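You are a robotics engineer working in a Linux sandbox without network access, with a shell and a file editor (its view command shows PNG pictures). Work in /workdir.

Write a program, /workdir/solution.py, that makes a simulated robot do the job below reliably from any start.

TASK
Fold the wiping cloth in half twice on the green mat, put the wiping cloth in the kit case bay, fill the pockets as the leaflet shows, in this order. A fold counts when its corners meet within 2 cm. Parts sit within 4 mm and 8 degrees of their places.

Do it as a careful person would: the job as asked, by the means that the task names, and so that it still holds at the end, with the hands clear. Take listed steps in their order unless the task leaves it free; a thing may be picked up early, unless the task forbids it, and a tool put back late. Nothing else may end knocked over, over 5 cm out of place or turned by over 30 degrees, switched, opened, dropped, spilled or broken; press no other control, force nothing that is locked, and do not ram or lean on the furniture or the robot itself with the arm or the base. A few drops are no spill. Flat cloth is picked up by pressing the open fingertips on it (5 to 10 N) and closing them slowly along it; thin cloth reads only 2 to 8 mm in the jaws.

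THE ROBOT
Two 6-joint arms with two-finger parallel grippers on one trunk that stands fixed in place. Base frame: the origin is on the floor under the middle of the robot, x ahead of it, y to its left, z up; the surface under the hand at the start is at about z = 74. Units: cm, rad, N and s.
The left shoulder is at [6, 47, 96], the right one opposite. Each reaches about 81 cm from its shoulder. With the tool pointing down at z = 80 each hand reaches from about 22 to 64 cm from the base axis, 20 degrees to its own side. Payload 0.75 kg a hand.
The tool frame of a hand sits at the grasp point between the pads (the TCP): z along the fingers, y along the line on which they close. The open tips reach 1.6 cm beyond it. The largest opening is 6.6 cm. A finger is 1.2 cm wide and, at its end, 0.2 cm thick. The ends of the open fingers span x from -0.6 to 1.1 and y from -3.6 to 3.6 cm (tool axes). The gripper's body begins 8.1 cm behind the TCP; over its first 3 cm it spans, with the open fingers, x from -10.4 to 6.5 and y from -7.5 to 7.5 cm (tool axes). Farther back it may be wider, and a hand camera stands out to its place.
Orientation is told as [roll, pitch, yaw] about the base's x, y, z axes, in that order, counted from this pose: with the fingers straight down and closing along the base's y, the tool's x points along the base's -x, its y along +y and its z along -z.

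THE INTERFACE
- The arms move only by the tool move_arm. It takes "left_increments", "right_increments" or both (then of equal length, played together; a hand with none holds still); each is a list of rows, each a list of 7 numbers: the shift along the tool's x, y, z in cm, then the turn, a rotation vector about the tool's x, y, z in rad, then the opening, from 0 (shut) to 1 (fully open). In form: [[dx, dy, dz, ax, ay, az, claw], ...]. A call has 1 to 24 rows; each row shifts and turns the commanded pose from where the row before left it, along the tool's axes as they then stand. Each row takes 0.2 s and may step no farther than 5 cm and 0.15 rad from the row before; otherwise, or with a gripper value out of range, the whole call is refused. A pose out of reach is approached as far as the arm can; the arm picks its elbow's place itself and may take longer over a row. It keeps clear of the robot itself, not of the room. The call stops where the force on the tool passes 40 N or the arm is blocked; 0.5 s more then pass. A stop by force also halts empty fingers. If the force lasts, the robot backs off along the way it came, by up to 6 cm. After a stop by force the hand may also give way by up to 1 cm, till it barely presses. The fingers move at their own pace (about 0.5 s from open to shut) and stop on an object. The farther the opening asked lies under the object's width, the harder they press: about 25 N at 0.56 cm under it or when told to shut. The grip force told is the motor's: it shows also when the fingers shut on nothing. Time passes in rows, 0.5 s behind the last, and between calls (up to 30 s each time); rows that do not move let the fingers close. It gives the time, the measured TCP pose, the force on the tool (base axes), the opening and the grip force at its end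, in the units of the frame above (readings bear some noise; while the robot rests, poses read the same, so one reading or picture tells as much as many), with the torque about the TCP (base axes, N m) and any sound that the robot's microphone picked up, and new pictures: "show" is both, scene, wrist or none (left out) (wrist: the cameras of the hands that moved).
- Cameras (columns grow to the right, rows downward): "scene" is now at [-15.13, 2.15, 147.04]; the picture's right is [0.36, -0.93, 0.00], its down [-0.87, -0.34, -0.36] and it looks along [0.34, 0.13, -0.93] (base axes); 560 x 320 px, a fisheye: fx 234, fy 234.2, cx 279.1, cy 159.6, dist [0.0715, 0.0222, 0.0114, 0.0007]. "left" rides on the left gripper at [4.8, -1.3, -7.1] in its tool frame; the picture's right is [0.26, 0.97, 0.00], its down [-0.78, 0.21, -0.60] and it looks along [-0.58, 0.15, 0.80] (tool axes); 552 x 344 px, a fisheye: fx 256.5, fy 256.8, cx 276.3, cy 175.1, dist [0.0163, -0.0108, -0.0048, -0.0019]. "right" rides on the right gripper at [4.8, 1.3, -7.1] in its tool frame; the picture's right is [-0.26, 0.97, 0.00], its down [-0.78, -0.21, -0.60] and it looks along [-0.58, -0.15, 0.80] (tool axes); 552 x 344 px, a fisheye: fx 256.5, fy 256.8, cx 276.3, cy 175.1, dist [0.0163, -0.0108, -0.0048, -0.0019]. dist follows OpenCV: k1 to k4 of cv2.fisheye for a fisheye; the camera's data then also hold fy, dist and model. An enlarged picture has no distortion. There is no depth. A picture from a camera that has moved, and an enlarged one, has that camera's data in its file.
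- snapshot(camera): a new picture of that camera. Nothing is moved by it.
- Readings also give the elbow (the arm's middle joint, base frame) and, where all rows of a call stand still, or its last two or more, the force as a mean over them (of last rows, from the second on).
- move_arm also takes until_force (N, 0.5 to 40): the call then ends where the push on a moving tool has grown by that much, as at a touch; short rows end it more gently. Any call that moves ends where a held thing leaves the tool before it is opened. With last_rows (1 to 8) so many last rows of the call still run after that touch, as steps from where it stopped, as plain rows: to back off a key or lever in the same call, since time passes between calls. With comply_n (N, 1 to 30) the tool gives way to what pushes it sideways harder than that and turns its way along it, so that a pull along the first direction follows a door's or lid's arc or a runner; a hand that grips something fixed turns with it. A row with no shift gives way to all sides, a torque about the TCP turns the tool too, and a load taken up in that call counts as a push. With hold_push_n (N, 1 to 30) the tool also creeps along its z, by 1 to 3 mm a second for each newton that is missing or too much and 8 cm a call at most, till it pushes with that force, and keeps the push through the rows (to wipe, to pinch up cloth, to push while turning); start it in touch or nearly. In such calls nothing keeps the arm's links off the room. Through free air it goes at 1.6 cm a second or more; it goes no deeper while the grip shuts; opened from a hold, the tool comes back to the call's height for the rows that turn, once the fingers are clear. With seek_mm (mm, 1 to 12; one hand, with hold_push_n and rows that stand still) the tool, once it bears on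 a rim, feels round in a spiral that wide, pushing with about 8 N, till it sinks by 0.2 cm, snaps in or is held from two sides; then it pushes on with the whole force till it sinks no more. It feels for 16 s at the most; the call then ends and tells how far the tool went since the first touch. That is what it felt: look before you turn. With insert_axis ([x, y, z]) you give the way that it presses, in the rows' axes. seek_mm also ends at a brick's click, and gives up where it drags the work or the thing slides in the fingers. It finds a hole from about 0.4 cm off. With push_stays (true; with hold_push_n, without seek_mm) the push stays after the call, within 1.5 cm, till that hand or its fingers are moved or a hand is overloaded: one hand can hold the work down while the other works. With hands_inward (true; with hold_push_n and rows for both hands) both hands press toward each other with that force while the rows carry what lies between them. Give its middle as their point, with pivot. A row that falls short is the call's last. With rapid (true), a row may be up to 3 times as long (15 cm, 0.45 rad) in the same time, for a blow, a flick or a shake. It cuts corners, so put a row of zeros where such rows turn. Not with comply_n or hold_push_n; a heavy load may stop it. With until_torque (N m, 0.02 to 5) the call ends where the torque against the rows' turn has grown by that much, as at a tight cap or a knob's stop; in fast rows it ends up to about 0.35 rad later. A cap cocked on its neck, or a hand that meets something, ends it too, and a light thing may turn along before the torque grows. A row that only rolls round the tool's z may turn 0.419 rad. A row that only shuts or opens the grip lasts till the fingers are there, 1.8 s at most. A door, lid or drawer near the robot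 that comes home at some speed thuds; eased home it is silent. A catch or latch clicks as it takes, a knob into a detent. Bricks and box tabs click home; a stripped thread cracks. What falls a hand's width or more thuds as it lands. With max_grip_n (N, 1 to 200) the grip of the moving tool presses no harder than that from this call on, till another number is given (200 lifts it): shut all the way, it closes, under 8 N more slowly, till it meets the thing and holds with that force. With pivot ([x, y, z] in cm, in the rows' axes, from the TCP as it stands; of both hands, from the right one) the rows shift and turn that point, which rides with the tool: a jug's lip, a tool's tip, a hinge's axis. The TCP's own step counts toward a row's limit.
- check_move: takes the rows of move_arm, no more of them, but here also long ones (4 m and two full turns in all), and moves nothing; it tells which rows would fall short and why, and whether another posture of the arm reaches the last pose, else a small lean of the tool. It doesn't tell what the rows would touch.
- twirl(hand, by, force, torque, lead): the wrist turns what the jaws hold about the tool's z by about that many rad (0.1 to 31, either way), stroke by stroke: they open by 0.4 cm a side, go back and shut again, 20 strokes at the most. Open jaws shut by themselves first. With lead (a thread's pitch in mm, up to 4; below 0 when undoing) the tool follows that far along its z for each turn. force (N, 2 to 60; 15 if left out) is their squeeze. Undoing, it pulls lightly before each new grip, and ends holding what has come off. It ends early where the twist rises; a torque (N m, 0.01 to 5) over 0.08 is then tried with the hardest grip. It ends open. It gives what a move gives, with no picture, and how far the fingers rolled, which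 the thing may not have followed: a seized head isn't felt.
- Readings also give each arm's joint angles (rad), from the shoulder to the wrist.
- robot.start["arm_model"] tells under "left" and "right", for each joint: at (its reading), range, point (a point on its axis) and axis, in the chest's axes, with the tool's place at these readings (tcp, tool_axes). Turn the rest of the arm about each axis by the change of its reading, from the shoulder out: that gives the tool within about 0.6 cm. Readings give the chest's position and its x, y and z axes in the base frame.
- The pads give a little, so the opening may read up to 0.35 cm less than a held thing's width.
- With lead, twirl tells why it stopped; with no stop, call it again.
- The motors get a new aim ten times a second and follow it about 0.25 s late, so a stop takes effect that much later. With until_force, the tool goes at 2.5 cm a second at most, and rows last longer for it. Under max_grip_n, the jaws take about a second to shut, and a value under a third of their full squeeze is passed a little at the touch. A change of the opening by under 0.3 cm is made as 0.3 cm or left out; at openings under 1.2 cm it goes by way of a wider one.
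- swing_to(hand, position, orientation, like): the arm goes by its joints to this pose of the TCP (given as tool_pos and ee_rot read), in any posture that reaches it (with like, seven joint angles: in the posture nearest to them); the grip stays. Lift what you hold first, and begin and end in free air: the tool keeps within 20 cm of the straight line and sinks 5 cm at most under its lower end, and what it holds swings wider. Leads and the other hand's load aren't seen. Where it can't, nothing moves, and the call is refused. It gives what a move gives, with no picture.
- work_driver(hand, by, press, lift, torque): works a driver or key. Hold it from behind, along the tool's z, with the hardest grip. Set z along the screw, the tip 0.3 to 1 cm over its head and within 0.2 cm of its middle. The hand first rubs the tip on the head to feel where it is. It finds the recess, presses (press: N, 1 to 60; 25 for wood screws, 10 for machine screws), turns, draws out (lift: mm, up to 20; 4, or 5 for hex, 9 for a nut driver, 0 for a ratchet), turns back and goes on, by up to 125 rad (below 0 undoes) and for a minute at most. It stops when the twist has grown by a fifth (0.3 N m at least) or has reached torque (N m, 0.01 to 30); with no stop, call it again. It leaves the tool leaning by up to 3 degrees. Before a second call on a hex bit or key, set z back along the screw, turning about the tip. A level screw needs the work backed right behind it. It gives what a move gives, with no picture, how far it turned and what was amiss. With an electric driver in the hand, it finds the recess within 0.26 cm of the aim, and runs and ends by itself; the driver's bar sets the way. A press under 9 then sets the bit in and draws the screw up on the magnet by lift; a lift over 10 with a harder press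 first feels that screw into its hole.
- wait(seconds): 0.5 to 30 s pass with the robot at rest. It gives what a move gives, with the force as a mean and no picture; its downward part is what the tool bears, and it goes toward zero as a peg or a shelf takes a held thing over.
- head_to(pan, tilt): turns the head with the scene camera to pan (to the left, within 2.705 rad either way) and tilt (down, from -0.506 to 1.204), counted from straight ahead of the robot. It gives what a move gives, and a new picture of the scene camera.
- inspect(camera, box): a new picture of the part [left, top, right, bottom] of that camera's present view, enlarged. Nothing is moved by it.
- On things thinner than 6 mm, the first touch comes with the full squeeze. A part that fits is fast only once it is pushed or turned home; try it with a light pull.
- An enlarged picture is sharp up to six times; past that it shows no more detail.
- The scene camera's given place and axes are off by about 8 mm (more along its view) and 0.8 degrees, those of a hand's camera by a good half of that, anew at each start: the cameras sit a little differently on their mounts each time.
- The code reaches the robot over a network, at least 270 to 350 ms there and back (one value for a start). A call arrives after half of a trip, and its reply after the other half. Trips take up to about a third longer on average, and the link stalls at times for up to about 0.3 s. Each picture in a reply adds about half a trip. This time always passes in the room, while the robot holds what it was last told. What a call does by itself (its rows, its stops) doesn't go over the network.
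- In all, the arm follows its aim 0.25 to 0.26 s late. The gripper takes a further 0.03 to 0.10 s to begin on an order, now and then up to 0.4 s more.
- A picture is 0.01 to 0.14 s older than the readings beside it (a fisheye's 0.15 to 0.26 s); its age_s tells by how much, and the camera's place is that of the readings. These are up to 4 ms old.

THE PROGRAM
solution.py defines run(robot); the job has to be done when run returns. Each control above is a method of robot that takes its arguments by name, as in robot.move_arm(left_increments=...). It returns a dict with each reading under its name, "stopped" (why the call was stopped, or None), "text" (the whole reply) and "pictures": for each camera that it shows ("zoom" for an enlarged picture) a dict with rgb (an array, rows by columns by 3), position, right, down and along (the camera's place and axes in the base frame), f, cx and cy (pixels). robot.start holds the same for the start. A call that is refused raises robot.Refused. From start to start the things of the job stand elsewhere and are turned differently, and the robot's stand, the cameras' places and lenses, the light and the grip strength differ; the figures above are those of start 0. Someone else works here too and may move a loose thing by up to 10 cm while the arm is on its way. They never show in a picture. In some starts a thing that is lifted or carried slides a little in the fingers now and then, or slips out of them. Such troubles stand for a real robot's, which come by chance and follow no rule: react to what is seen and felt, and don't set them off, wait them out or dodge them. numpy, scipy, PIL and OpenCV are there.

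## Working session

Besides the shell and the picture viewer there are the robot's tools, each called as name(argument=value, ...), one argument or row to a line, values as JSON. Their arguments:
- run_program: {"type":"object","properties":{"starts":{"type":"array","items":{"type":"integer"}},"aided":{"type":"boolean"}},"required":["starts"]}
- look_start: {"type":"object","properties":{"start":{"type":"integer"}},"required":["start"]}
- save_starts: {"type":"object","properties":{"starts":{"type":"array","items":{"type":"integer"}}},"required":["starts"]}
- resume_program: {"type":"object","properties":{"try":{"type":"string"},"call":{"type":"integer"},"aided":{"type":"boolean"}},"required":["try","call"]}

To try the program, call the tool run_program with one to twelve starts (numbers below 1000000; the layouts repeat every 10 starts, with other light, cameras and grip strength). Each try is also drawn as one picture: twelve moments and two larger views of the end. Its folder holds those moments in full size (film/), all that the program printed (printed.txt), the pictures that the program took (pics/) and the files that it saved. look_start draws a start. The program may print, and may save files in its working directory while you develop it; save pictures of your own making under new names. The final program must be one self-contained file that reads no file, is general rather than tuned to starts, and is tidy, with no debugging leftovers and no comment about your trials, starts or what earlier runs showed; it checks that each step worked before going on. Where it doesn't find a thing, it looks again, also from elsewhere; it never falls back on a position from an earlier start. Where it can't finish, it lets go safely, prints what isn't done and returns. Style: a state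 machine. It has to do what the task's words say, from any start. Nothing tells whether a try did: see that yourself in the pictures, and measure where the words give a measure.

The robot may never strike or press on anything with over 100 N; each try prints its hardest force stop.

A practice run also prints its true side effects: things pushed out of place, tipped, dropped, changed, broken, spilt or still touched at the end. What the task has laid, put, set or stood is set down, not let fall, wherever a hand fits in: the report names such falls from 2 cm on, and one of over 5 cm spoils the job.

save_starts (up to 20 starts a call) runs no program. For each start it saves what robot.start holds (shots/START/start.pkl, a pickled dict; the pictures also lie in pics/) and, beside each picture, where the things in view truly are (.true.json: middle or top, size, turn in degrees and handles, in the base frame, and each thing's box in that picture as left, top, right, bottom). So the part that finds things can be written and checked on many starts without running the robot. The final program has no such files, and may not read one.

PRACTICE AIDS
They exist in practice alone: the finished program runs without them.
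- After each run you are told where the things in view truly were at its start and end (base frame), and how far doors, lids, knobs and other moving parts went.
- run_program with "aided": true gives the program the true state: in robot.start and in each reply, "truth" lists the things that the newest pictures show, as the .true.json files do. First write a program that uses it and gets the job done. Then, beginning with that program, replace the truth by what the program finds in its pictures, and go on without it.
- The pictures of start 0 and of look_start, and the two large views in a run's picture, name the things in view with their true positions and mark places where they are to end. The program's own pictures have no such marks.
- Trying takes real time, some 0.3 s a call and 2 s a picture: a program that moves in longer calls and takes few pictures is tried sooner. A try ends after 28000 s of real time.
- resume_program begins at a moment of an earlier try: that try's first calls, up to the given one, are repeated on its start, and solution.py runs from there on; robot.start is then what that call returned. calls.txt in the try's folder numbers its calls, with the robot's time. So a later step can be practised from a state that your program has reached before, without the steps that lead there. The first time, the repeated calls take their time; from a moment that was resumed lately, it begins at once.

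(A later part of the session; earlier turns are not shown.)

View /workdir/view/b.png

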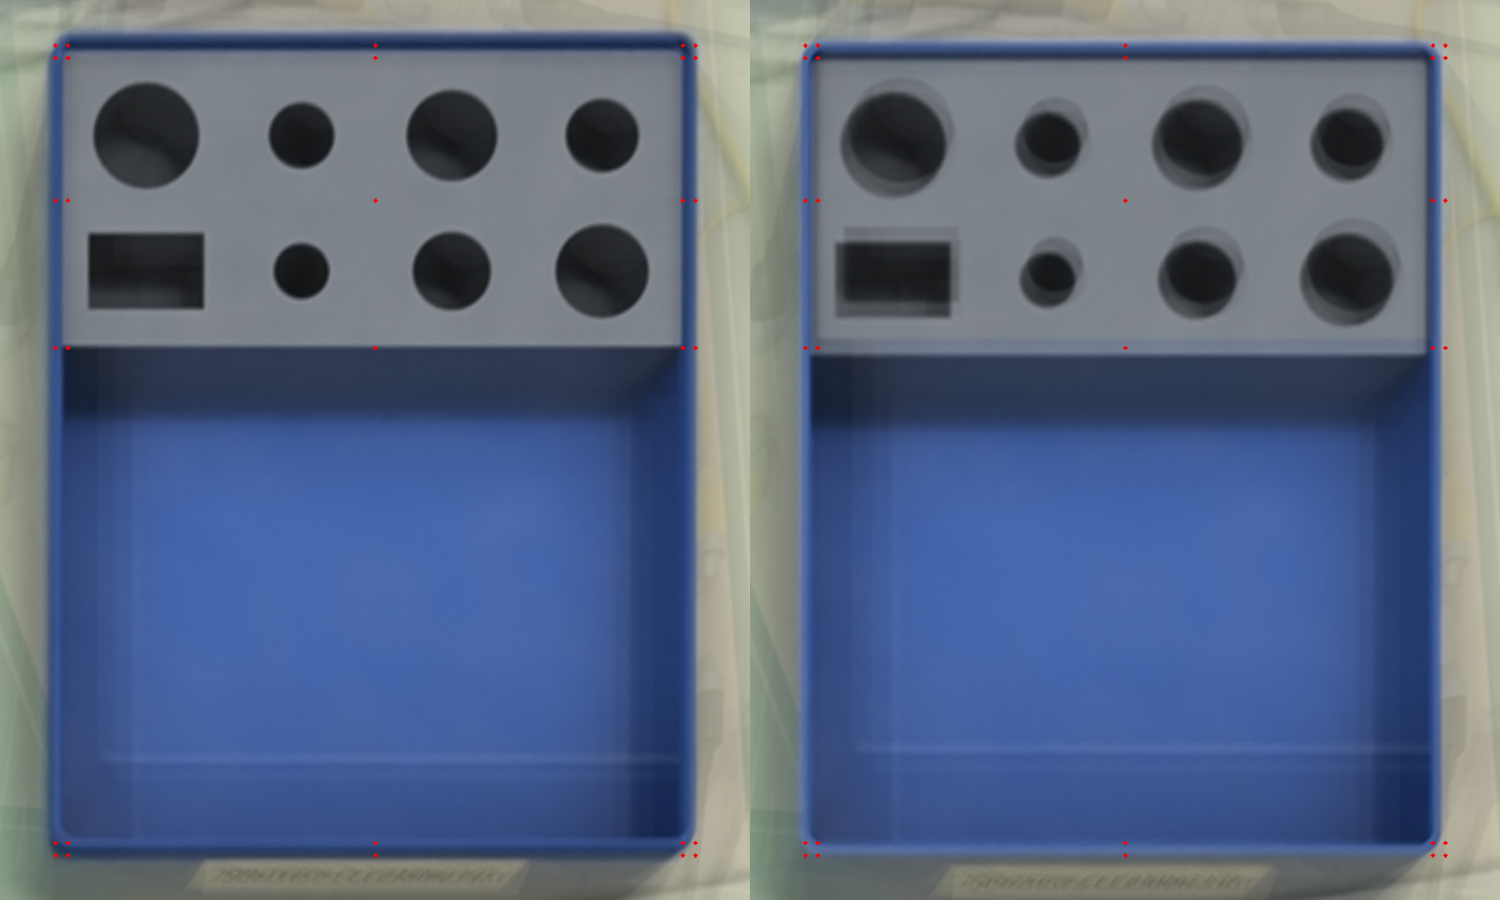

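```bash
cd /workdir; wc -l src/*.py dev/*.py; cat src/10_geom.py src/20_arm.py
```

```text
   136 src/10_geom.py
   201 src/20_arm.py
   144 src/30_mat.py
   378 src/40_cloth.py
   281 src/50_parts.py
    14 dev/a1.py
    20 dev/a2.py
     9 dev/a3.py
    36 dev/a4.py
    12 dev/an6.py
    44 dev/base.py
    35 dev/common.py
    20 dev/dry.py
    26 dev/e1.py
    61 dev/e10.py
    72 dev/e11.py
    34 dev/e12.py
    25 dev/e13.py
    26 dev/e14.py
     5 dev/e15.py
    13 dev/e16.py
    15 dev/e17.py
    17 dev/e18.py
    20 dev/e19.py
    52 dev/e2.py
    17 dev/e20.py
    60 dev/e3.py
    44 dev/e4.py
    38 dev/e5.py
    37 dev/e6.py
    59 dev/e7.py
    71 dev/e8.py
    36 dev/e9.py
     7 dev/f1.py
    13 dev/g1.py
    27 dev/k.py
    22 dev/kin.py
    40 dev/load.py
    14 dev/mont.py
    16 dev/mouth.py
    16 dev/mouth2.py
    15 dev/off.py
   266 dev/old_cloth_031.py
   230 dev/old_cloth_032.py
   270 dev/old_cloth_033.py
   276 dev/old_cloth_034.py
   286 dev/old_cloth_035.py
   345 dev/old_cloth_037.py
   371 dev/old_cloth_039.py
   362 dev/old_cloth_041.py
   378 dev/old_cloth_043.py
    23 dev/overview.py
    26 dev/p0.py
    11 dev/pic.py
    52 dev/prim.py
    74 dev/prim2.py
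    62 dev/prim3.py
    18 dev/prim4.py
    40 dev/prim5.py
    38 dev/prim6.py
    68 dev/prim7.py
    73 dev/prim8.py
     7 dev/res.py
    35 dev/spy.py
     9 dev/st.py
    15 dev/t_cal.py
    17 dev/tip.py
    57 dev/vis0.py
    74 dev/xlib.py
  5711 total
import copy
from collections import namedtuple

import cv2
import numpy as np
from scipy import ndimage
from scipy.optimize import least_squares
from scipy.spatial.transform import Rotation

# Lengths are in cm and angles in rad. The work frame is the base frame with the table top at TABLE.
TABLE = 74.0
MAT_SIDE = 44.0
AHEAD, LEFT, UP = np.eye(3)
STILL = np.zeros(3)
TOOL_DOWN = np.diag([-1.0, 1.0, -1.0])
FULL_GAP = 6.6
TIP = 1.6


class Trouble(Exception):
    """A step cannot be done."""


# ---------------------------------------------------------------- geometry

Pose = namedtuple("Pose", "p R")


def turn(vector):
    return Rotation.from_rotvec(vector).as_matrix()


def turn_of(matrix):
    return Rotation.from_matrix(matrix).as_rotvec()


def ry(angle):
    c, s = np.cos(angle), np.sin(angle)
    return np.array([[c, 0, s], [0, 1, 0], [-s, 0, c]])


def rz(angle):
    c, s = np.cos(angle), np.sin(angle)
    return np.array([[c, -s, 0], [s, c, 0], [0, 0, 1]])


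def norm(vector):
    return np.linalg.norm(vector, axis=-1)


def unit(vector):
    return np.asarray(vector, float) / (norm(vector)[..., None] + 1e-12)


def at(point, z):
    """The point at another height."""
    return np.array([point[0], point[1], z], float)


def heading(vector):
    return np.arctan2(vector[1], vector[0])


def toward(angle):
    return np.array([np.cos(angle), np.sin(angle), 0.0])


def left_of(direction):
    return np.cross(UP, direction)


def tilt(direction, angle):
    """The turn that swings a downward tool's fingertips toward this level direction."""
    return turn(np.cross(direction, UP) * angle)


def tipped(tip, R):
    """The pose that has its fingertips at this point."""
    return Pose(tip - R[:, 2] * TIP, R)


def raised(pose, height):
    return Pose(pose.p + UP * height, pose.R)


def wrap(angle, period=2 * np.pi):
    return (angle + period / 2) % period - period / 2


class View:
    """A picture with its camera, fisheye or pinhole."""

    def __init__(self, picture):
        self.rgb = np.asarray(picture["rgb"], np.float32)
        u, _, v = np.linalg.svd(np.array([picture["right"], picture["down"], picture["along"]], float).T)
        self.told = self.pose = Pose(np.array(picture["position"], float), u @ v)
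        self.focal = np.array([picture["f"], picture.get("fy", picture["f"])], float)
        self.centre = np.array([picture["cx"], picture["cy"]], float)
        self.dist = picture.get("dist")

    def placed(self, pose):
        other = copy.copy(self)
        other.pose = pose
        return other

    def stretch(self, angle):
        square, k = angle * angle, self.dist
        return 1 + square * (k[0] + square * (k[1] + square * (k[2] + square * k[3])))

    def project(self, points):
        d = (np.asarray(points, float) - self.pose.p) @ self.pose.R
        if self.dist is None:
            return self.centre + self.focal * d[..., :2] / np.maximum(d[..., 2:], 1e-3)
        radius = np.hypot(d[..., 0], d[..., 1]) + 1e-12
        angle = np.minimum(np.arctan2(radius, d[..., 2]), 1.45)
        return self.centre + self.focal * d[..., :2] * (angle * self.stretch(angle) / radius)[..., None]

    def ray(self, pixels):
        m = (np.asarray(pixels, float) - self.centre) / self.focal
        if self.dist is None:
            d = np.concatenate([m, np.ones_like(m[..., :1])], -1)
        else:
            angle = bent = norm(m) + 1e-12
            for _ in range(12):
                angle = bent / self.stretch(np.minimum(angle, 1.45))
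            d = np.concatenate([m * (np.sin(angle) / bent)[..., None], np.cos(angle)[..., None]], -1)
        return unit(d) @ self.pose.R.T

    def hit(self, pixels, z):
        """Where the rays of these pixels meet the level z."""
        d = self.ray(pixels)
        return self.pose.p + d * (z - self.pose.p[2]) / np.minimum(d[..., 2:], -1e-3)


def sample(image, pixels, outside=0.0):
    return ndimage.map_coordinates(image, [pixels[..., 1], pixels[..., 0]], order=1, cval=outside)


# ---------------------------------------------------------------- arms

class Arm:
    """Kinematics of one arm, and the error between its readings and its true pose."""

    UPPER, FORE, HAND = np.array([6.0, 0.0, 30.0]), 30.0, 19.97
    # Spread of the error: camera shift and turn on its mount, then the six joints' offsets.
    SPREAD = np.array([0.5] * 3 + [0.008] * 3 + [0.02] * 3 + [0.04] * 3)

    def __init__(self, name, start):
        self.name = name
        self.side = 1 if name == "left" else -1
        self.shoulder = np.array([6.0, 47.0 * self.side, 96.0])
        self.error = np.zeros(12)
        self.rise = 0.0
        self.update(start)
        self.aim = self.read.R
        self.opening = FULL_GAP if self.gap > FULL_GAP - 0.3 else self.gap
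        self.whole = View(start["pictures"][name])
        camera = self.whole.told
        self.mount = Pose(self.read.R.T @ (camera.p - self.read.p), self.read.R.T @ camera.R)

    def update(self, reply):
        value = lambda key: np.array(reply[f"{self.name}_{key}"], float)
        self.read = Pose(value("tool_pos"), Rotation.from_euler("xyz", value("ee_rot")).as_matrix() @ TOOL_DOWN)
        self.gap, self.squeeze = float(value("finger_gap")), float(value("grip_force"))
        self.force, self.torque = value("force"), value("torque")
        self.angles = value("joint angles")

    def forward(self, q):
        upper = rz(q[0]) @ ry(q[1])
        fore = upper @ ry(q[2])
        tool = fore @ rz(q[3]) @ ry(q[4]) @ rz(q[5])
        return Pose(self.shoulder + upper @ self.UPPER + fore[:, 2] * self.FORE + tool[:, 2] * self.HAND, tool)

    def inverse(self, pose):
        wrist = pose.p - pose.R[:, 2] * self.HAND - self.shoulder
        upper, offset = norm(self.UPPER), np.arctan2(self.UPPER[0], self.UPPER[2])
        bend = np.arccos(np.clip((wrist @ wrist - upper ** 2 - self.FORE ** 2) / (2 * upper * self.FORE), -1, 1))
        lean = np.arctan2(norm(wrist[:2]), wrist[2]) - np.arctan2(self.FORE * np.sin(bend),
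                                                                  upper + self.FORE * np.cos(bend))
        m = (rz(heading(wrist)) @ ry(lean + bend)).T @ pose.R
        return np.array([heading(wrist), lean - offset, bend + offset, np.arctan2(m[1, 2], m[0, 2]),
                         np.arccos(np.clip(m[2, 2], -1, 1)), np.arctan2(m[2, 1], -m[2, 0])])

    def true_of(self, read):
        pose = self.forward(self.inverse(read) + self.error[6:])
        return Pose(pose.p + UP * self.rise, pose.R)

    def reading_of(self, pose):
        """The reading that the arm gives when it truly is at this pose."""
        read = pose
        for _ in range(3):
            true, model = self.true_of(read), self.forward(self.inverse(read))
            read = Pose(pose.p - true.p + model.p, pose.R @ true.R.T @ model.R)
        return read

    @property
    def pose(self):
        return self.true_of(self.read)

    def tool_in(self, view):
        """The true pose of the tool when its camera took this view."""
        R = view.told.R @ self.mount.R.T
        return self.true_of(Pose(view.told.p - R @ self.mount.p, R))

    def camera_at(self, tool):
        return Pose(tool.p + tool.R @ (self.mount.p + self.error[:3]), tool.R @ turn(self.error[3:6]) @ self.mount.R)

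    def bearing(self, point):
        return heading(point - self.shoulder)

    @property
    def tip(self):
        pose = self.pose
        return pose.p + pose.R[:, 2] * TIP

    def reaches(self, pose):
        return norm(pose.p - pose.R[:, 2] * self.HAND - self.shoulder) < 59.3 and self.inverse(pose)[1] < 1.17

    def lean_for(self, tips, R, direction, least=0.0):
        """The least lean toward this direction with which the fingertips reach all these points."""
        for lean in np.arange(least, 1.2, 0.02):
            if all(self.reaches(tipped(tip, tilt(direction, lean) @ R)) for tip in tips):
                return lean
        raise Trouble(f"the {self.name} hand cannot reach {np.round(tips[0])}")

    def reaching(self, tip, R):
        """The pose with the fingertips at this point, leaned outward from R as far as the reach needs."""
        out, closing = toward(self.bearing(tip)), unit(at(R[:, 1], 0))
        direction = unit(out - 0.5 * closing * (out @ closing))
        return tipped(tip, tilt(direction, self.lean_for([tip], R, direction)) @ R)

    def upright(self, point, yaw, least=0.0):
        """The pose at this point with the tool turned by yaw and pointing down as nearly as it can."""
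        point, R = np.asarray(point, float), rz(yaw) @ TOOL_DOWN
        out = toward(self.bearing(point))
        return Pose(point, tilt(out, self.lean_for([point - UP * TIP], R, out, least)) @ R)


class Rig:
    """The robot: moves in the work frame and corrected pictures."""

    def __init__(self, robot):
        self.robot = robot
        self.left, self.right = self.arms = [Arm(name, robot.start) for name in ("left", "right")]
        self.scene_error = np.zeros(6)
        self.scene = View(robot.start["pictures"]["scene"])
        self.stopped = None

    def call(self, name, **arguments):
        reply = getattr(self.robot, name)(**arguments)
        if "left_tool_pos" in reply:
            for arm in self.arms:
                arm.update(reply)
        return reply

    def play(self, rows, **options):
        """Runs rows that are given in the base frame as (shift, turn, opening). True if all of them ran."""
        count = max(len(each) for each in rows.values())
        for first in range(0, count, 24):
            increments, aims = {}, {}
            for arm, each in rows.items():
                each = each + [(STILL, STILL, each[-1][2])] * (count - len(each))
                R, out = arm.aim, []
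                for shift, spin, opening in each[first:first + 24]:
                    out.append([float(v) for v in (*(R.T @ shift), *(R.T @ spin), opening / FULL_GAP)])
                    R = turn(spin) @ R
                increments[arm.name + "_increments"], aims[arm] = out, (R, opening)
            reply = self.call("move_arm", **increments, **options)
            short = "out of reach" in reply["text"]
            self.stopped = reply["stopped"] or ("out of reach" if short else None)
            for arm, (R, opening) in aims.items():
                arm.aim, arm.opening = arm.read.R if self.stopped else R, opening
            if self.stopped:
                return False
        return True

    def move(self, paths, step=4.0, still=0, opening=None, **options):
        """Takes each arm through its poses, in step, starting from where it is measured to be."""
        rows = {arm: [] for arm in paths}
        last = {arm: arm.read for arm in paths}
        gaps = {arm: arm.opening if opening is None else opening for arm in paths}
        for index in range(max(len(path) for path in paths.values())):
            legs = {}
            for arm, path in paths.items():
                goal = arm.reading_of(path[min(index, len(path) - 1)])
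                legs[arm], last[arm] = (goal.p - last[arm].p, turn_of(goal.R @ last[arm].R.T)), goal
            count = int(max(max(norm(shift) / step, norm(spin) / 0.14) for shift, spin in legs.values())) + 1
            for arm, (shift, spin) in legs.items():
                rows[arm] += [(shift / count, spin / count, gaps[arm])] * count
        for arm in paths:
            rows[arm] += [(STILL, STILL, gaps[arm])] * still
        return self.play(rows, **options)

    def settle(self, goals, tolerance=0.15, tries=3):
        """Corrects the arms until they rest at their goals."""
        for _ in range(tries):
            off = {arm: [goal] for arm, goal in goals.items()
                   if norm(goal.p - arm.pose.p) > tolerance
                   or norm(turn_of(goal.R @ arm.pose.R.T)) > tolerance / 15}
            if not off or not self.move(off, still=2):
                break

    def follow(self, plans, **options):
        """Plays each arm's (pose, opening) steps as they stand, from wherever it is."""
        rows = {}
        for arm, plan in plans.items():
            reads = [arm.reading_of(pose) for pose, _ in plan]
            rows[arm] = [(b.p - a.p, turn_of(b.R @ a.R.T), opening)
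                         for a, b, (_, opening) in zip(reads, reads[1:], plan[1:])]
        return self.play(rows, **options)

    def grip(self, arms, openings, **options):
        """Steps the fingers through these openings while the arms stand still."""
        return self.play({arm: [(STILL, STILL, gap) for gap in openings] for arm in arms}, **options)

    def corrected(self, view, arm=None):
        if arm:
            return view.placed(arm.camera_at(arm.tool_in(view)))
        p, R = view.told
        return view.placed(Pose(p + R @ self.scene_error[:3], R @ turn(self.scene_error[3:])))

    def snapshot(self, arm=None):
        name = arm.name if arm else "scene"
        return self.corrected(View(self.call("snapshot", camera=name)["pictures"][name]), arm)

    def aim_head(self, pan, tilt):
        self.scene = View(self.call("head_to", pan=pan, tilt=tilt)["pictures"]["scene"])

    def zoom(self, points, arm=None):
        """An enlarged picture of these points, from the scene camera or from an arm's."""
        whole = arm.whole.placed(arm.camera_at(arm.pose)) if arm else self.corrected(self.scene)
        pixels = whole.project(points)
        size = np.array(whole.rgb.shape[1::-1]) - 1
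        low = np.clip(pixels.min(0), 0, size - 40)
        high = np.clip(pixels.max(0), low + 40, size)
        reply = self.call("inspect", camera=arm.name if arm else "scene", box=[int(v) for v in (*low, *high)])
        return self.corrected(View(reply["pictures"]["zoom"]), arm)
```

```bash
cd /workdir; cat src/30_mat.py src/50_parts.py
```

```text
# ---------------------------------------------------------------- colours and edges

def shares(view):
    """Red, green and blue as shares of each pixel's brightness."""
    return np.moveaxis(view.rgb / (view.rgb.sum(-1, keepdims=True) + 30), -1, 0)


def greenness(view):
    red, green, _ = shares(view)
    return 3 * (green - red)


def yellow_mask(view):
    red, green, blue = shares(view)
    return (green - blue > 0.17) & (red - green > -0.02) & (red - green < 0.16)


def blue_mask(view):
    red, green, blue = shares(view)
    return (blue - green > 0.08) & (blue - red > 0.15)


def largest(mask):
    labels, count = ndimage.label(mask)
    return labels == 1 + np.argmax(np.bincount(labels.ravel())[1:]) if count else mask


def pixels_of(mask):
    return np.argwhere(mask)[:, ::-1].astype(float)


def polygon_edges(corners, count):
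    """Points along the sides of a level, anticlockwise polygon, with the sides' directions."""
    corners = np.asarray(corners, float)
    sides = np.roll(corners, -1, 0) - corners
    steps = (np.arange(count) + 0.5) / count
    points = corners[:, None] + sides[:, None] * steps[None, :, None]
    return points.reshape(-1, 3), np.repeat(unit(sides), count, 0)


def rectangle(centre, yaw, length, width):
    signs = np.array([[-1, -1, 0], [1, -1, 0], [1, 1, 0], [-1, 1, 0]]) / 2
    return centre + (signs * [length, width, 0]) @ rz(yaw).T


def level_grid(centre, yaw, length, width, step):
    """A level grid of points round the centre."""
    along, across = np.meshgrid(np.arange(-length / 2, length / 2, step), np.arange(-width / 2, width / 2, step),
                                indexing="ij")
    return centre + along[..., None] * toward(yaw) + across[..., None] * toward(yaw + np.pi / 2)


def trace_edges(view, image, hidden, points, tangents, reach, least):
    """Looks across a model outline for the steepest inward rise of the image.

    Returns the edge pixels, their inward normals and which of them were found."""
    pixels = view.project(points)
    normals = unit(view.project(points + 0.05 * tangents) - pixels)[:, ::-1] * [1, -1]
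    inward = view.project(points + 0.05 * np.cross(UP, tangents)) - pixels
    normals *= np.sign((inward * normals).sum(1))[:, None]
    offsets = np.arange(-reach - 2, reach + 2.1, 0.5)
    grid = pixels[:, None] + normals[:, None] * offsets[None, :, None]
    slope = 2 * ndimage.gaussian_filter1d(sample(image, grid), 2, axis=1, order=1)
    slope[ndimage.maximum_filter1d(sample(hidden.astype(np.float32), grid, 1.0), 11, axis=1) > 0] = 0
    best = np.clip(slope.argmax(1), 1, len(offsets) - 2)
    before, peak, after = (slope[np.arange(len(points)), best + k] for k in (-1, 0, 1))
    ahead = unit(points - view.pose.p) @ view.pose.R[:, 2] > 0.3
    found = ahead & (peak > least) & (before > 0) & (after > 0) & (peak >= np.maximum(before, after))
    offset = offsets[best] + 0.25 * (before - after) / np.minimum(before - 2 * peak + after, -1e-9)
    return pixels + normals * offset[:, None], normals, found


# ---------------------------------------------------------------- the mat, and calibration on it

def mat_outline(mat):
    return polygon_edges(rectangle(at(mat, TABLE), mat[2], MAT_SIDE, MAT_SIDE), 50)


def mat_layers(view):
    """The image in which the mat's edge rises, and the mask of what may cover that edge."""
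    return greenness(view), (view.rgb.max(-1) < 55) | yellow_mask(view) | blue_mask(view)


def find_mat(view):
    """The mat's middle and turn, roughly, or None."""
    green = ((greenness(view) > 0.3) & ~blue_mask(view)).astype(np.float32)
    covered = np.maximum(green, yellow_mask(view))
    best, mat = 0.8, None
    for yaw in np.radians(np.arange(-44, 45, 2)):
        points = level_grid(np.array([46.0, 0.0, TABLE]), yaw, 90, 100, 0.5)
        score = cv2.blur(sample(covered, view.project(points)), (int(2 * MAT_SIDE),) * 2)
        if score.max() > best:
            best, mat = score.max(), np.r_[points.reshape(-1, 3)[score.argmax(), :2], yaw]
    return mat


def fit_to_mat(views, place, spread, reaches):
    """Fits unknowns so that the mat's outline falls on its edges in all the views.

    place(unknowns) gives the mat and the views' poses. Returns the unknowns and the share of edges that agree."""
    layers = [mat_layers(view) for view in views]
    unknowns = np.zeros(len(spread))
    for reach in reaches:
        mat, poses = place(unknowns)
        traces = [trace_edges(view.placed(pose), *layer, *mat_outline(mat), reach, 0.05)
                  for view, pose, layer in zip(views, poses, layers)]

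        def misses(scaled):
            mat, poses = place(scaled * spread)
            points = mat_outline(mat)[0]
            return np.concatenate([((view.placed(pose).project(points[found]) - edges[found]) * normals[found]).sum(1)
                                   for view, pose, (edges, normals, found) in zip(views, poses, traces)])

        scale = max(0.7, reach / 6)
        soften = lambda miss: np.sign(miss) * scale * np.sqrt(np.log1p((miss / scale) ** 2))
        unknowns = spread * least_squares(lambda scaled: np.r_[soften(misses(scaled)), 2 * scaled],
                                          unknowns / spread, max_nfev=12).x
    miss = misses(unknowns / spread)
    return unknowns, (abs(miss) < 1.5).sum() / (len(views) * len(mat_outline(mat)[0]))


def calibrate_arms(rig, mat, views):
    """Finds the arms' errors and the mat's true place from (arm, view) pairs of the mat."""
    def place(unknowns):
        for k, arm in enumerate(rig.arms):
            arm.error, arm.rise = unknowns[4 + 12 * k:16 + 12 * k], unknowns[3]
        return mat + unknowns[:3], [arm.camera_at(arm.tool_in(view)) for arm, view in views]

    spread = np.r_[2.0, 2.0, 0.03, 0.25, Arm.SPREAD, Arm.SPREAD]
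    unknowns, agreement = fit_to_mat([view for _, view in views], place, spread, (30, 16, 8, 4, 3))
    return place(unknowns)[0], agreement


def calibrate_scene(rig, mat, view):
    """Finds the scene camera's error from one view of the mat."""
    def place(unknowns):
        rig.scene_error = unknowns
        return mat, [rig.corrected(view).pose]

    unknowns, agreement = fit_to_mat([view], place, np.array([1.5] * 3 + [0.03] * 3), (24, 10, 4, 3))
    place(unknowns)
    return agreement


# ---------------------------------------------------------------- the parts and how they look

PALE, BLACK, GREY, GLASS = (190, 190, 185), (40, 40, 36), (102, 103, 103), (145, 168, 184)
GREEN, BLUE, TEAL = (37, 84, 40), (32, 52, 96), (39, 100, 101)
RED, BROWN, ORANGE, YELLOW = (108, 33, 28), (62, 43, 30), (140, 72, 29), (198, 168, 38)


class Part:
    """A stack of round layers (top, radius, rounding of its upper rim, colour), or a box of one layer.

    Its frame has the origin in the middle of its foot and z along its axis."""

    def __init__(self, name, pocket, key, layers, sides=None):
        self.name, self.pocket, self.key, self.layers, self.sides = name, np.array([*pocket, 0]), key, layers, sides
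        self.height = layers[-1][0]
        if sides:
            self.section, along = polygon_edges(rectangle(STILL, 0, *sides), 12)
            self.normals = np.cross(along, UP)
        else:
            self.section = self.normals = np.array([toward(angle) for angle in np.arange(48) * np.pi / 24])
        self.radius = layers[0][1] * norm(self.section).max()
        self.pose = None

    def spans(self):
        return zip([0] + [layer[0] for layer in self.layers], self.layers)

    def hides(self, points, eye):
        """Which of these points of its own frame the part hides from the eye."""
        hidden = np.zeros(len(points), bool)
        for low, (top, radius, rounding, _) in self.spans():
            for z in np.linspace(low, top - rounding, 4):
                share = (z - points[:, 2]) / (eye[2] - points[:, 2])
                crossing = points + (eye - points) * share[:, None]
                inside = (crossing @ self.normals.T < radius * (self.section * self.normals).sum(1) - 0.06).all(1)
                hidden |= inside & (share > 1e-3) & (share < 1)
        return hidden

    def outline(self, eye):
        """The edges that show from the eye, as points and tangents in the part's frame."""
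        points, tangents = [], []

        def rim(ring, z, rounding, sign, shown):
            middle = ring - self.normals * rounding + UP * (z - sign * rounding)
            sight = unit(eye - middle)
            outward = unit(self.normals * abs(sight[:, 2:]) + sign * UP * abs((sight * self.normals).sum(1))[:, None])
            points.append((middle + outward * rounding)[shown])
            tangents.append(np.cross(UP, self.normals)[shown])

        for low, (top, radius, rounding, _) in self.spans():
            ring = self.section * radius
            facing = ((eye - ring) * self.normals).sum(1) > 0
            rim(ring, low, 0.0 if low else 0.08, -1, facing == (eye[2] > low))
            if rounding:
                rim(ring, top, rounding, 1, (facing != (eye[2] > top)) | bool(self.sides))
            for k in np.flatnonzero(facing != np.roll(facing, 1)):
                crease = np.linalg.lstsq(self.normals[[k - 1, k]], (ring * self.normals).sum(1)[[k - 1, k]], None)[0]
                heights = np.arange(low + 0.2, top - rounding, 0.35)
                points.append(crease + heights[:, None] * UP)
                tangents.append(np.tile(UP, (len(heights), 1)))
        points, tangents = np.concatenate(points), np.concatenate(tangents)
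        shown = ~self.hides(points, eye)
        return points[shown], tangents[shown]

    def surface(self, eye):
        """Points of the faces that show from the eye, with their colours and the share of the view that they fill."""
        points, colours, weights = [], [], []
        for low, (top, radius, _, colour) in self.spans():
            ring, normals = self.section[::3] * radius, self.normals[::3]
            heights = np.arange(low + 0.3, top, 0.7)
            faces = [(ring + UP * z, normals, 0.7 * norm(ring[1] - ring[0])) for z in heights]
            if top == self.height:
                faces += [(ring * share + UP * top, UP, share * norm(ring[1]) * 0.4 * norm(ring[1] - ring[0]))
                          for share in (0.4, 0.8)]
            for face, normal, area in faces:
                points.append(face)
                colours.append(np.tile(colour, (len(face), 1)))
                weights.append(area * np.clip((unit(eye - face) * normal).sum(1) - 0.25, 0, 1)
                               * (0.4 if colour is PALE else 1))
        points, colours, weights = map(np.concatenate, (points, colours, weights))
        shown = (weights > 0) & ~self.hides(points, eye)
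        return points[shown], colours[shown], weights[shown] / weights[shown].sum()


def kit_parts():
    """The parts in the order of the leaflet, each with its pocket's place in the case's frame."""
    return [
        Part("air duster can", (-9.17, 12.6), GREEN,
             [(3.3, 2.0, 0, GREEN), (7.1, 2.03, 0, GREEN), (7.7, 2.0, 0.25, GREEN), (9.6, 1.68, 0.12, PALE)]),
        Part("swab tube", (-2.96, 12.6), BLUE, [(3.0, 1.2, 0, BLUE), (6.8, 1.23, 0, BLUE), (8.4, 1.22, 0.12, PALE)]),
        Part("solvent bottle", (3.06, 12.6), RED,
             [(2.75, 1.7, 0, PALE), (5.85, 1.73, 0, RED), (6.4, 1.7, 0.25, PALE), (8.4, 0.9, 0.12, RED)]),
        Part("grease stick", (9.07, 12.6), YELLOW,
             [(2.45, 1.35, 0, BROWN), (5.5, 1.38, 0, BROWN), (7.4, 1.37, 0.12, YELLOW)]),
        Part("wipes box", (-9.17, 7.18), TEAL, [(5.8, 1.0, 0.08, TEAL)], (4.4, 2.8)),
        Part("ferrule cleaner", (-2.96, 7.18), ORANGE, [(6.0, 1.0, 0.3, ORANGE), (8.0, 0.6, 0.12, GREY)]),
        Part("eye loupe", (3.06, 7.18), BLACK, [(4.8, 1.45, 0.3, BLACK), (5.1, 1.15, 0.08, GLASS)]),
        Part("dust cap pot", (9.07, 7.18), RED, [(1.7, 1.75, 0, RED), (3.95, 1.78, 0, RED), (5.0, 1.77, 0.12, PALE)])]


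def tone(rgb):
    """Two hues and a brightness, scaled by how much light and shade change them."""
    logs = np.log(np.asarray(rgb, np.float32) + 14)
    return np.stack([(logs[..., 0] - logs[..., 1]) / 0.28, (logs[..., 2] - logs[..., 1]) / 0.32,
                     logs.max(-1) / 0.55], -1)


def likeness(tones, colour):
    return np.exp(-((tones - tone(colour)) ** 2).sum(-1) / 2)


def placed(points, pose):
    return pose.p + points @ pose.R.T


def seen_from(pose, point):
    return (point - pose.p) @ pose.R


def relative(frame, pose):
    return Pose(seen_from(frame, pose.p), frame.R.T @ pose.R)


def composed(frame, pose):
    return Pose(placed(pose.p, frame), frame.R @ pose.R)


def shifts_within(reach, step, axes=(AHEAD, LEFT)):
    steps = np.arange(-round(reach / step), round(reach / step) + 1) * step
    return np.stack(np.meshgrid(*[steps] * len(axes)), -1).reshape(-1, len(axes)) @ np.array(axes)


class Matcher:
    """Compares a picture with the looks of things at supposed poses."""

    def __init__(self, view, point, blur):
        self.view = view
        self.scale = norm(view.project(point + view.pose.R[:, 0] * 0.1) - view.project(point)) * 10
        self.roots = np.sqrt(cv2.GaussianBlur(view.rgb, (0, 0), 0.7))
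        self.tones = tone(cv2.GaussianBlur(view.rgb, (0, 0), 1.0))
        sigma = max(1.0, blur * self.scale)
        soft = cv2.GaussianBlur(self.roots, (0, 0), sigma)
        self.slopes = np.stack(np.gradient(soft, axis=(1, 0)), -1) * sigma * 2.5

    def pick(self, image, points):
        pixels = np.rint(self.view.project(points)).astype(int)
        inside = ((pixels >= 0) & (pixels < image.shape[1::-1])).all(-1)
        pixels[~inside] = 0
        return image[pixels[..., 1], pixels[..., 0]], inside

    def normals(self, points, tangents):
        return unit(self.view.project(points + 0.02 * tangents) - self.view.project(points))[:, ::-1] * [1, -1]

    def edge_scores(self, points, tangents, shifts):
        """How well these edges show, from 0 to 1, under each shift."""
        normals = self.normals(points, tangents)
        slopes, inside = self.pick(self.slopes, points + shifts[:, None])
        across = norm((slopes * normals[:, None]).sum(-1))
        along = norm((slopes * (normals[:, ::-1] * [1, -1])[:, None]).sum(-1))
        rise = np.maximum(across - 1.5 * along, 0)
        return np.where(inside, rise / (rise + 1.0), 0.3).mean(1)

    def search(self, part, poses, shifts):
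        """The best score, from 0 to 1, and pose among these poses, each under all the shifts."""
        best = (0.0, poses[0])
        for pose in poses:
            eye = seen_from(pose, self.view.pose.p)
            points, colours, weights = part.surface(eye)
            tones, inside = self.pick(self.tones, placed(points, pose) + shifts[:, None])
            colour = np.where(inside, likeness(tones, colours), 0.3) @ weights
            likely = np.flatnonzero(colour >= 0.6 * colour.max())
            points, tangents = part.outline(eye)
            scores = np.sqrt(colour[likely] * self.edge_scores(placed(points, pose), tangents @ pose.R.T, shifts[likely]))
            if scores.max() > best[0]:
                best = (scores.max(), Pose(pose.p + shifts[likely[scores.argmax()]], pose.R))
        return best

    def trace(self, points, tangents, reach):
        """The nearest clear edge across each model edge: its pixel, its normal and a weight that is 0 for none."""
        pixels, normals = self.view.project(points), self.normals(points, tangents)
        span = max(2.0, reach * self.scale)
        offsets = np.arange(-span - 3, span + 3.1, 0.5)
        grid = (pixels[:, None] + normals[:, None] * offsets[:, None]).astype(np.float32)
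        strips = cv2.remap(self.roots, grid[..., 0], grid[..., 1], cv2.INTER_LINEAR, borderMode=cv2.BORDER_REPLICATE)
        rise = norm(ndimage.gaussian_filter1d(strips, 2, axis=1, order=1)) * 7
        peaks = (rise == ndimage.maximum_filter1d(rise, 5, axis=1)) & (abs(offsets) <= span)
        best = np.argmax(peaks * np.sqrt(rise) * np.exp(-(offsets / span) ** 2), 1)
        before, peak, after = (rise[np.arange(len(points)), best + k] for k in (-1, 0, 1))
        offset = offsets[best] + 0.25 * (before - after) / np.minimum(before - 2 * peak + after, -1e-9)
        inside = ((pixels > 3) & (pixels < np.array(self.roots.shape[1::-1]) - 4)).all(1)
        return pixels + normals * offset[:, None], normals, np.clip(peak - 0.3, 0, 1) * inside * (best > 0)

    def refine(self, outline, pose, freedoms, reaches=(0.25, 0.12, 0.06)):
        """Fits a pose to the picture's edges. Returns it with the share of the outline that agrees.

        outline(pose) gives points and tangents in the thing's frame. A freedom is a shift and a turn, as large as
        may be expected."""
        freedoms = np.array(freedoms, float)
        moved = lambda x: Pose(pose.p + x @ freedoms[:, :3], turn(x @ freedoms[:, 3:]) @ pose.R)
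        unknowns = np.zeros(len(freedoms))
        for reach in reaches:
            now = moved(unknowns)
            points, tangents = outline(now)
            edges, normals, weights = self.trace(placed(points, now), tangents @ now.R.T, reach)
            misses = lambda x: ((self.view.project(placed(points, moved(x))) - edges) * normals).sum(1)
            slack = max(0.6, reach * self.scale / 4)
            soften = lambda miss: weights * np.sign(miss) * np.sqrt(np.log1p((miss / slack) ** 2))
            unknowns = least_squares(lambda x: np.r_[soften(misses(x)), x], unknowns, max_nfev=10).x
        return moved(unknowns), np.mean((weights > 0.1) & (abs(misses(unknowns)) < 2 * slack))

    def fit(self, part, pose, freedoms):
        return self.refine(lambda now: part.outline(seen_from(now, self.view.pose.p)), pose, freedoms)


def sliding(shift, spin, rise=0.0):
    """The freedoms of a thing that stands on a level face."""
    return np.diag([shift, shift, rise, 0, 0, spin])[[0, 1, 2, 5]]


def standing(part, point):
    """The poses to try for a part that stands at this point."""
    return [Pose(at(point, TABLE), rz(yaw)) for yaw in np.arange(0, np.pi, np.pi / 14 if part.sides else np.pi)]


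def spot_part(matcher, part, grid):
    """The best few places for a part, from the patches of its key colour within this level grid."""
    low, (top, *_) = [span for span in part.spans() if span[1][3] is part.key][0]
    tones, inside = matcher.pick(matcher.tones, grid + UP * (low + top) / 2)
    step = norm(grid[1, 0] - grid[0, 0])
    alike = likeness(tones, part.key) * inside
    patches = ndimage.gaussian_filter(alike, 0.8 / step) - ndimage.gaussian_filter(alike, 3.0 / step)
    peaks = np.argwhere((patches == ndimage.maximum_filter(patches, int(3 / step))) & (patches > 0.08))
    found = [matcher.search(part, standing(part, grid[i, j]), shifts_within(3, 0.3))
             for i, j in sorted(peaks, key=lambda peak: -patches[tuple(peak)])[:8]]
    return sorted(found, key=lambda each: -each[0])


# ---------------------------------------------------------------- the case

class Case:
    """The kit case. Its frame has the origin under its middle and y toward the foam."""

    WIDTH, LENGTH, RIM, WALL, FLOOR, FOAM, FOAM_EDGE, PLAY = 25.6, 32.4, 4.0, 0.5, 0.4, 3.6, 4.1, 0.1

    def __init__(self, parts):
        self.empty = list(parts)
        self.pose = None

    def mouth(self, part):
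        """The middle of the part's pocket at the top of the foam."""
        return placed(part.pocket + UP * self.FOAM, self.pose)

    def corners(self, z):
        return placed(rectangle(UP * z, 0, self.WIDTH, self.LENGTH), self.pose)

    def outline(self):
        """The mouths of the empty pockets and the foam's edge, as points and tangents in the case's frame."""
        points = [part.pocket + part.section * part.layers[0][1] + part.normals * self.PLAY for part in self.empty]
        tangents = [np.cross(UP, part.normals) for part in self.empty]
        points.append(np.linspace([-11, self.FOAM_EDGE, 0], [11, self.FOAM_EDGE, 0], 40))
        tangents.append(np.tile(AHEAD, (40, 1)))
        return np.concatenate(points) + UP * self.FOAM, np.concatenate(tangents)

    def spot(self, view, centre):
        """The rough pose at which the blue rim runs round the foam and the bay."""
        step = 0.5
        grid = level_grid(at(centre, TABLE + self.RIM), 0, 80, 80, step)
        blue = sample(cv2.GaussianBlur(blue_mask(view).astype(np.float32), (0, 0), 2), view.project(grid))
        window = level_grid(STILL, 0, 46, 46, step)
        best = (-np.inf, None)
        for yaw in np.arange(0, 2 * np.pi, 0.04):
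            x, y, _ = np.moveaxis(window @ rz(yaw), -1, 0)
            outside = np.maximum(abs(x) - self.WIDTH / 2, abs(y) - self.LENGTH / 2)
            pattern = np.select([abs(outside + 0.3) < 0.5, (outside < -1) & (y > self.FOAM_EDGE + 0.5), outside < -1,
                                 (outside > 0.7) & (outside < 2.2)], [1.0, -0.3, 0.05, -0.15])
            scores = cv2.matchTemplate(blue, pattern.astype(np.float32), cv2.TM_CCORR)
            if scores.max() > best[0]:
                i, j = np.array(np.unravel_index(scores.argmax(), scores.shape)) + len(window) // 2
                best = (scores.max(), Pose(at(grid[i, j], TABLE), rz(yaw)))
        return best[1]
```

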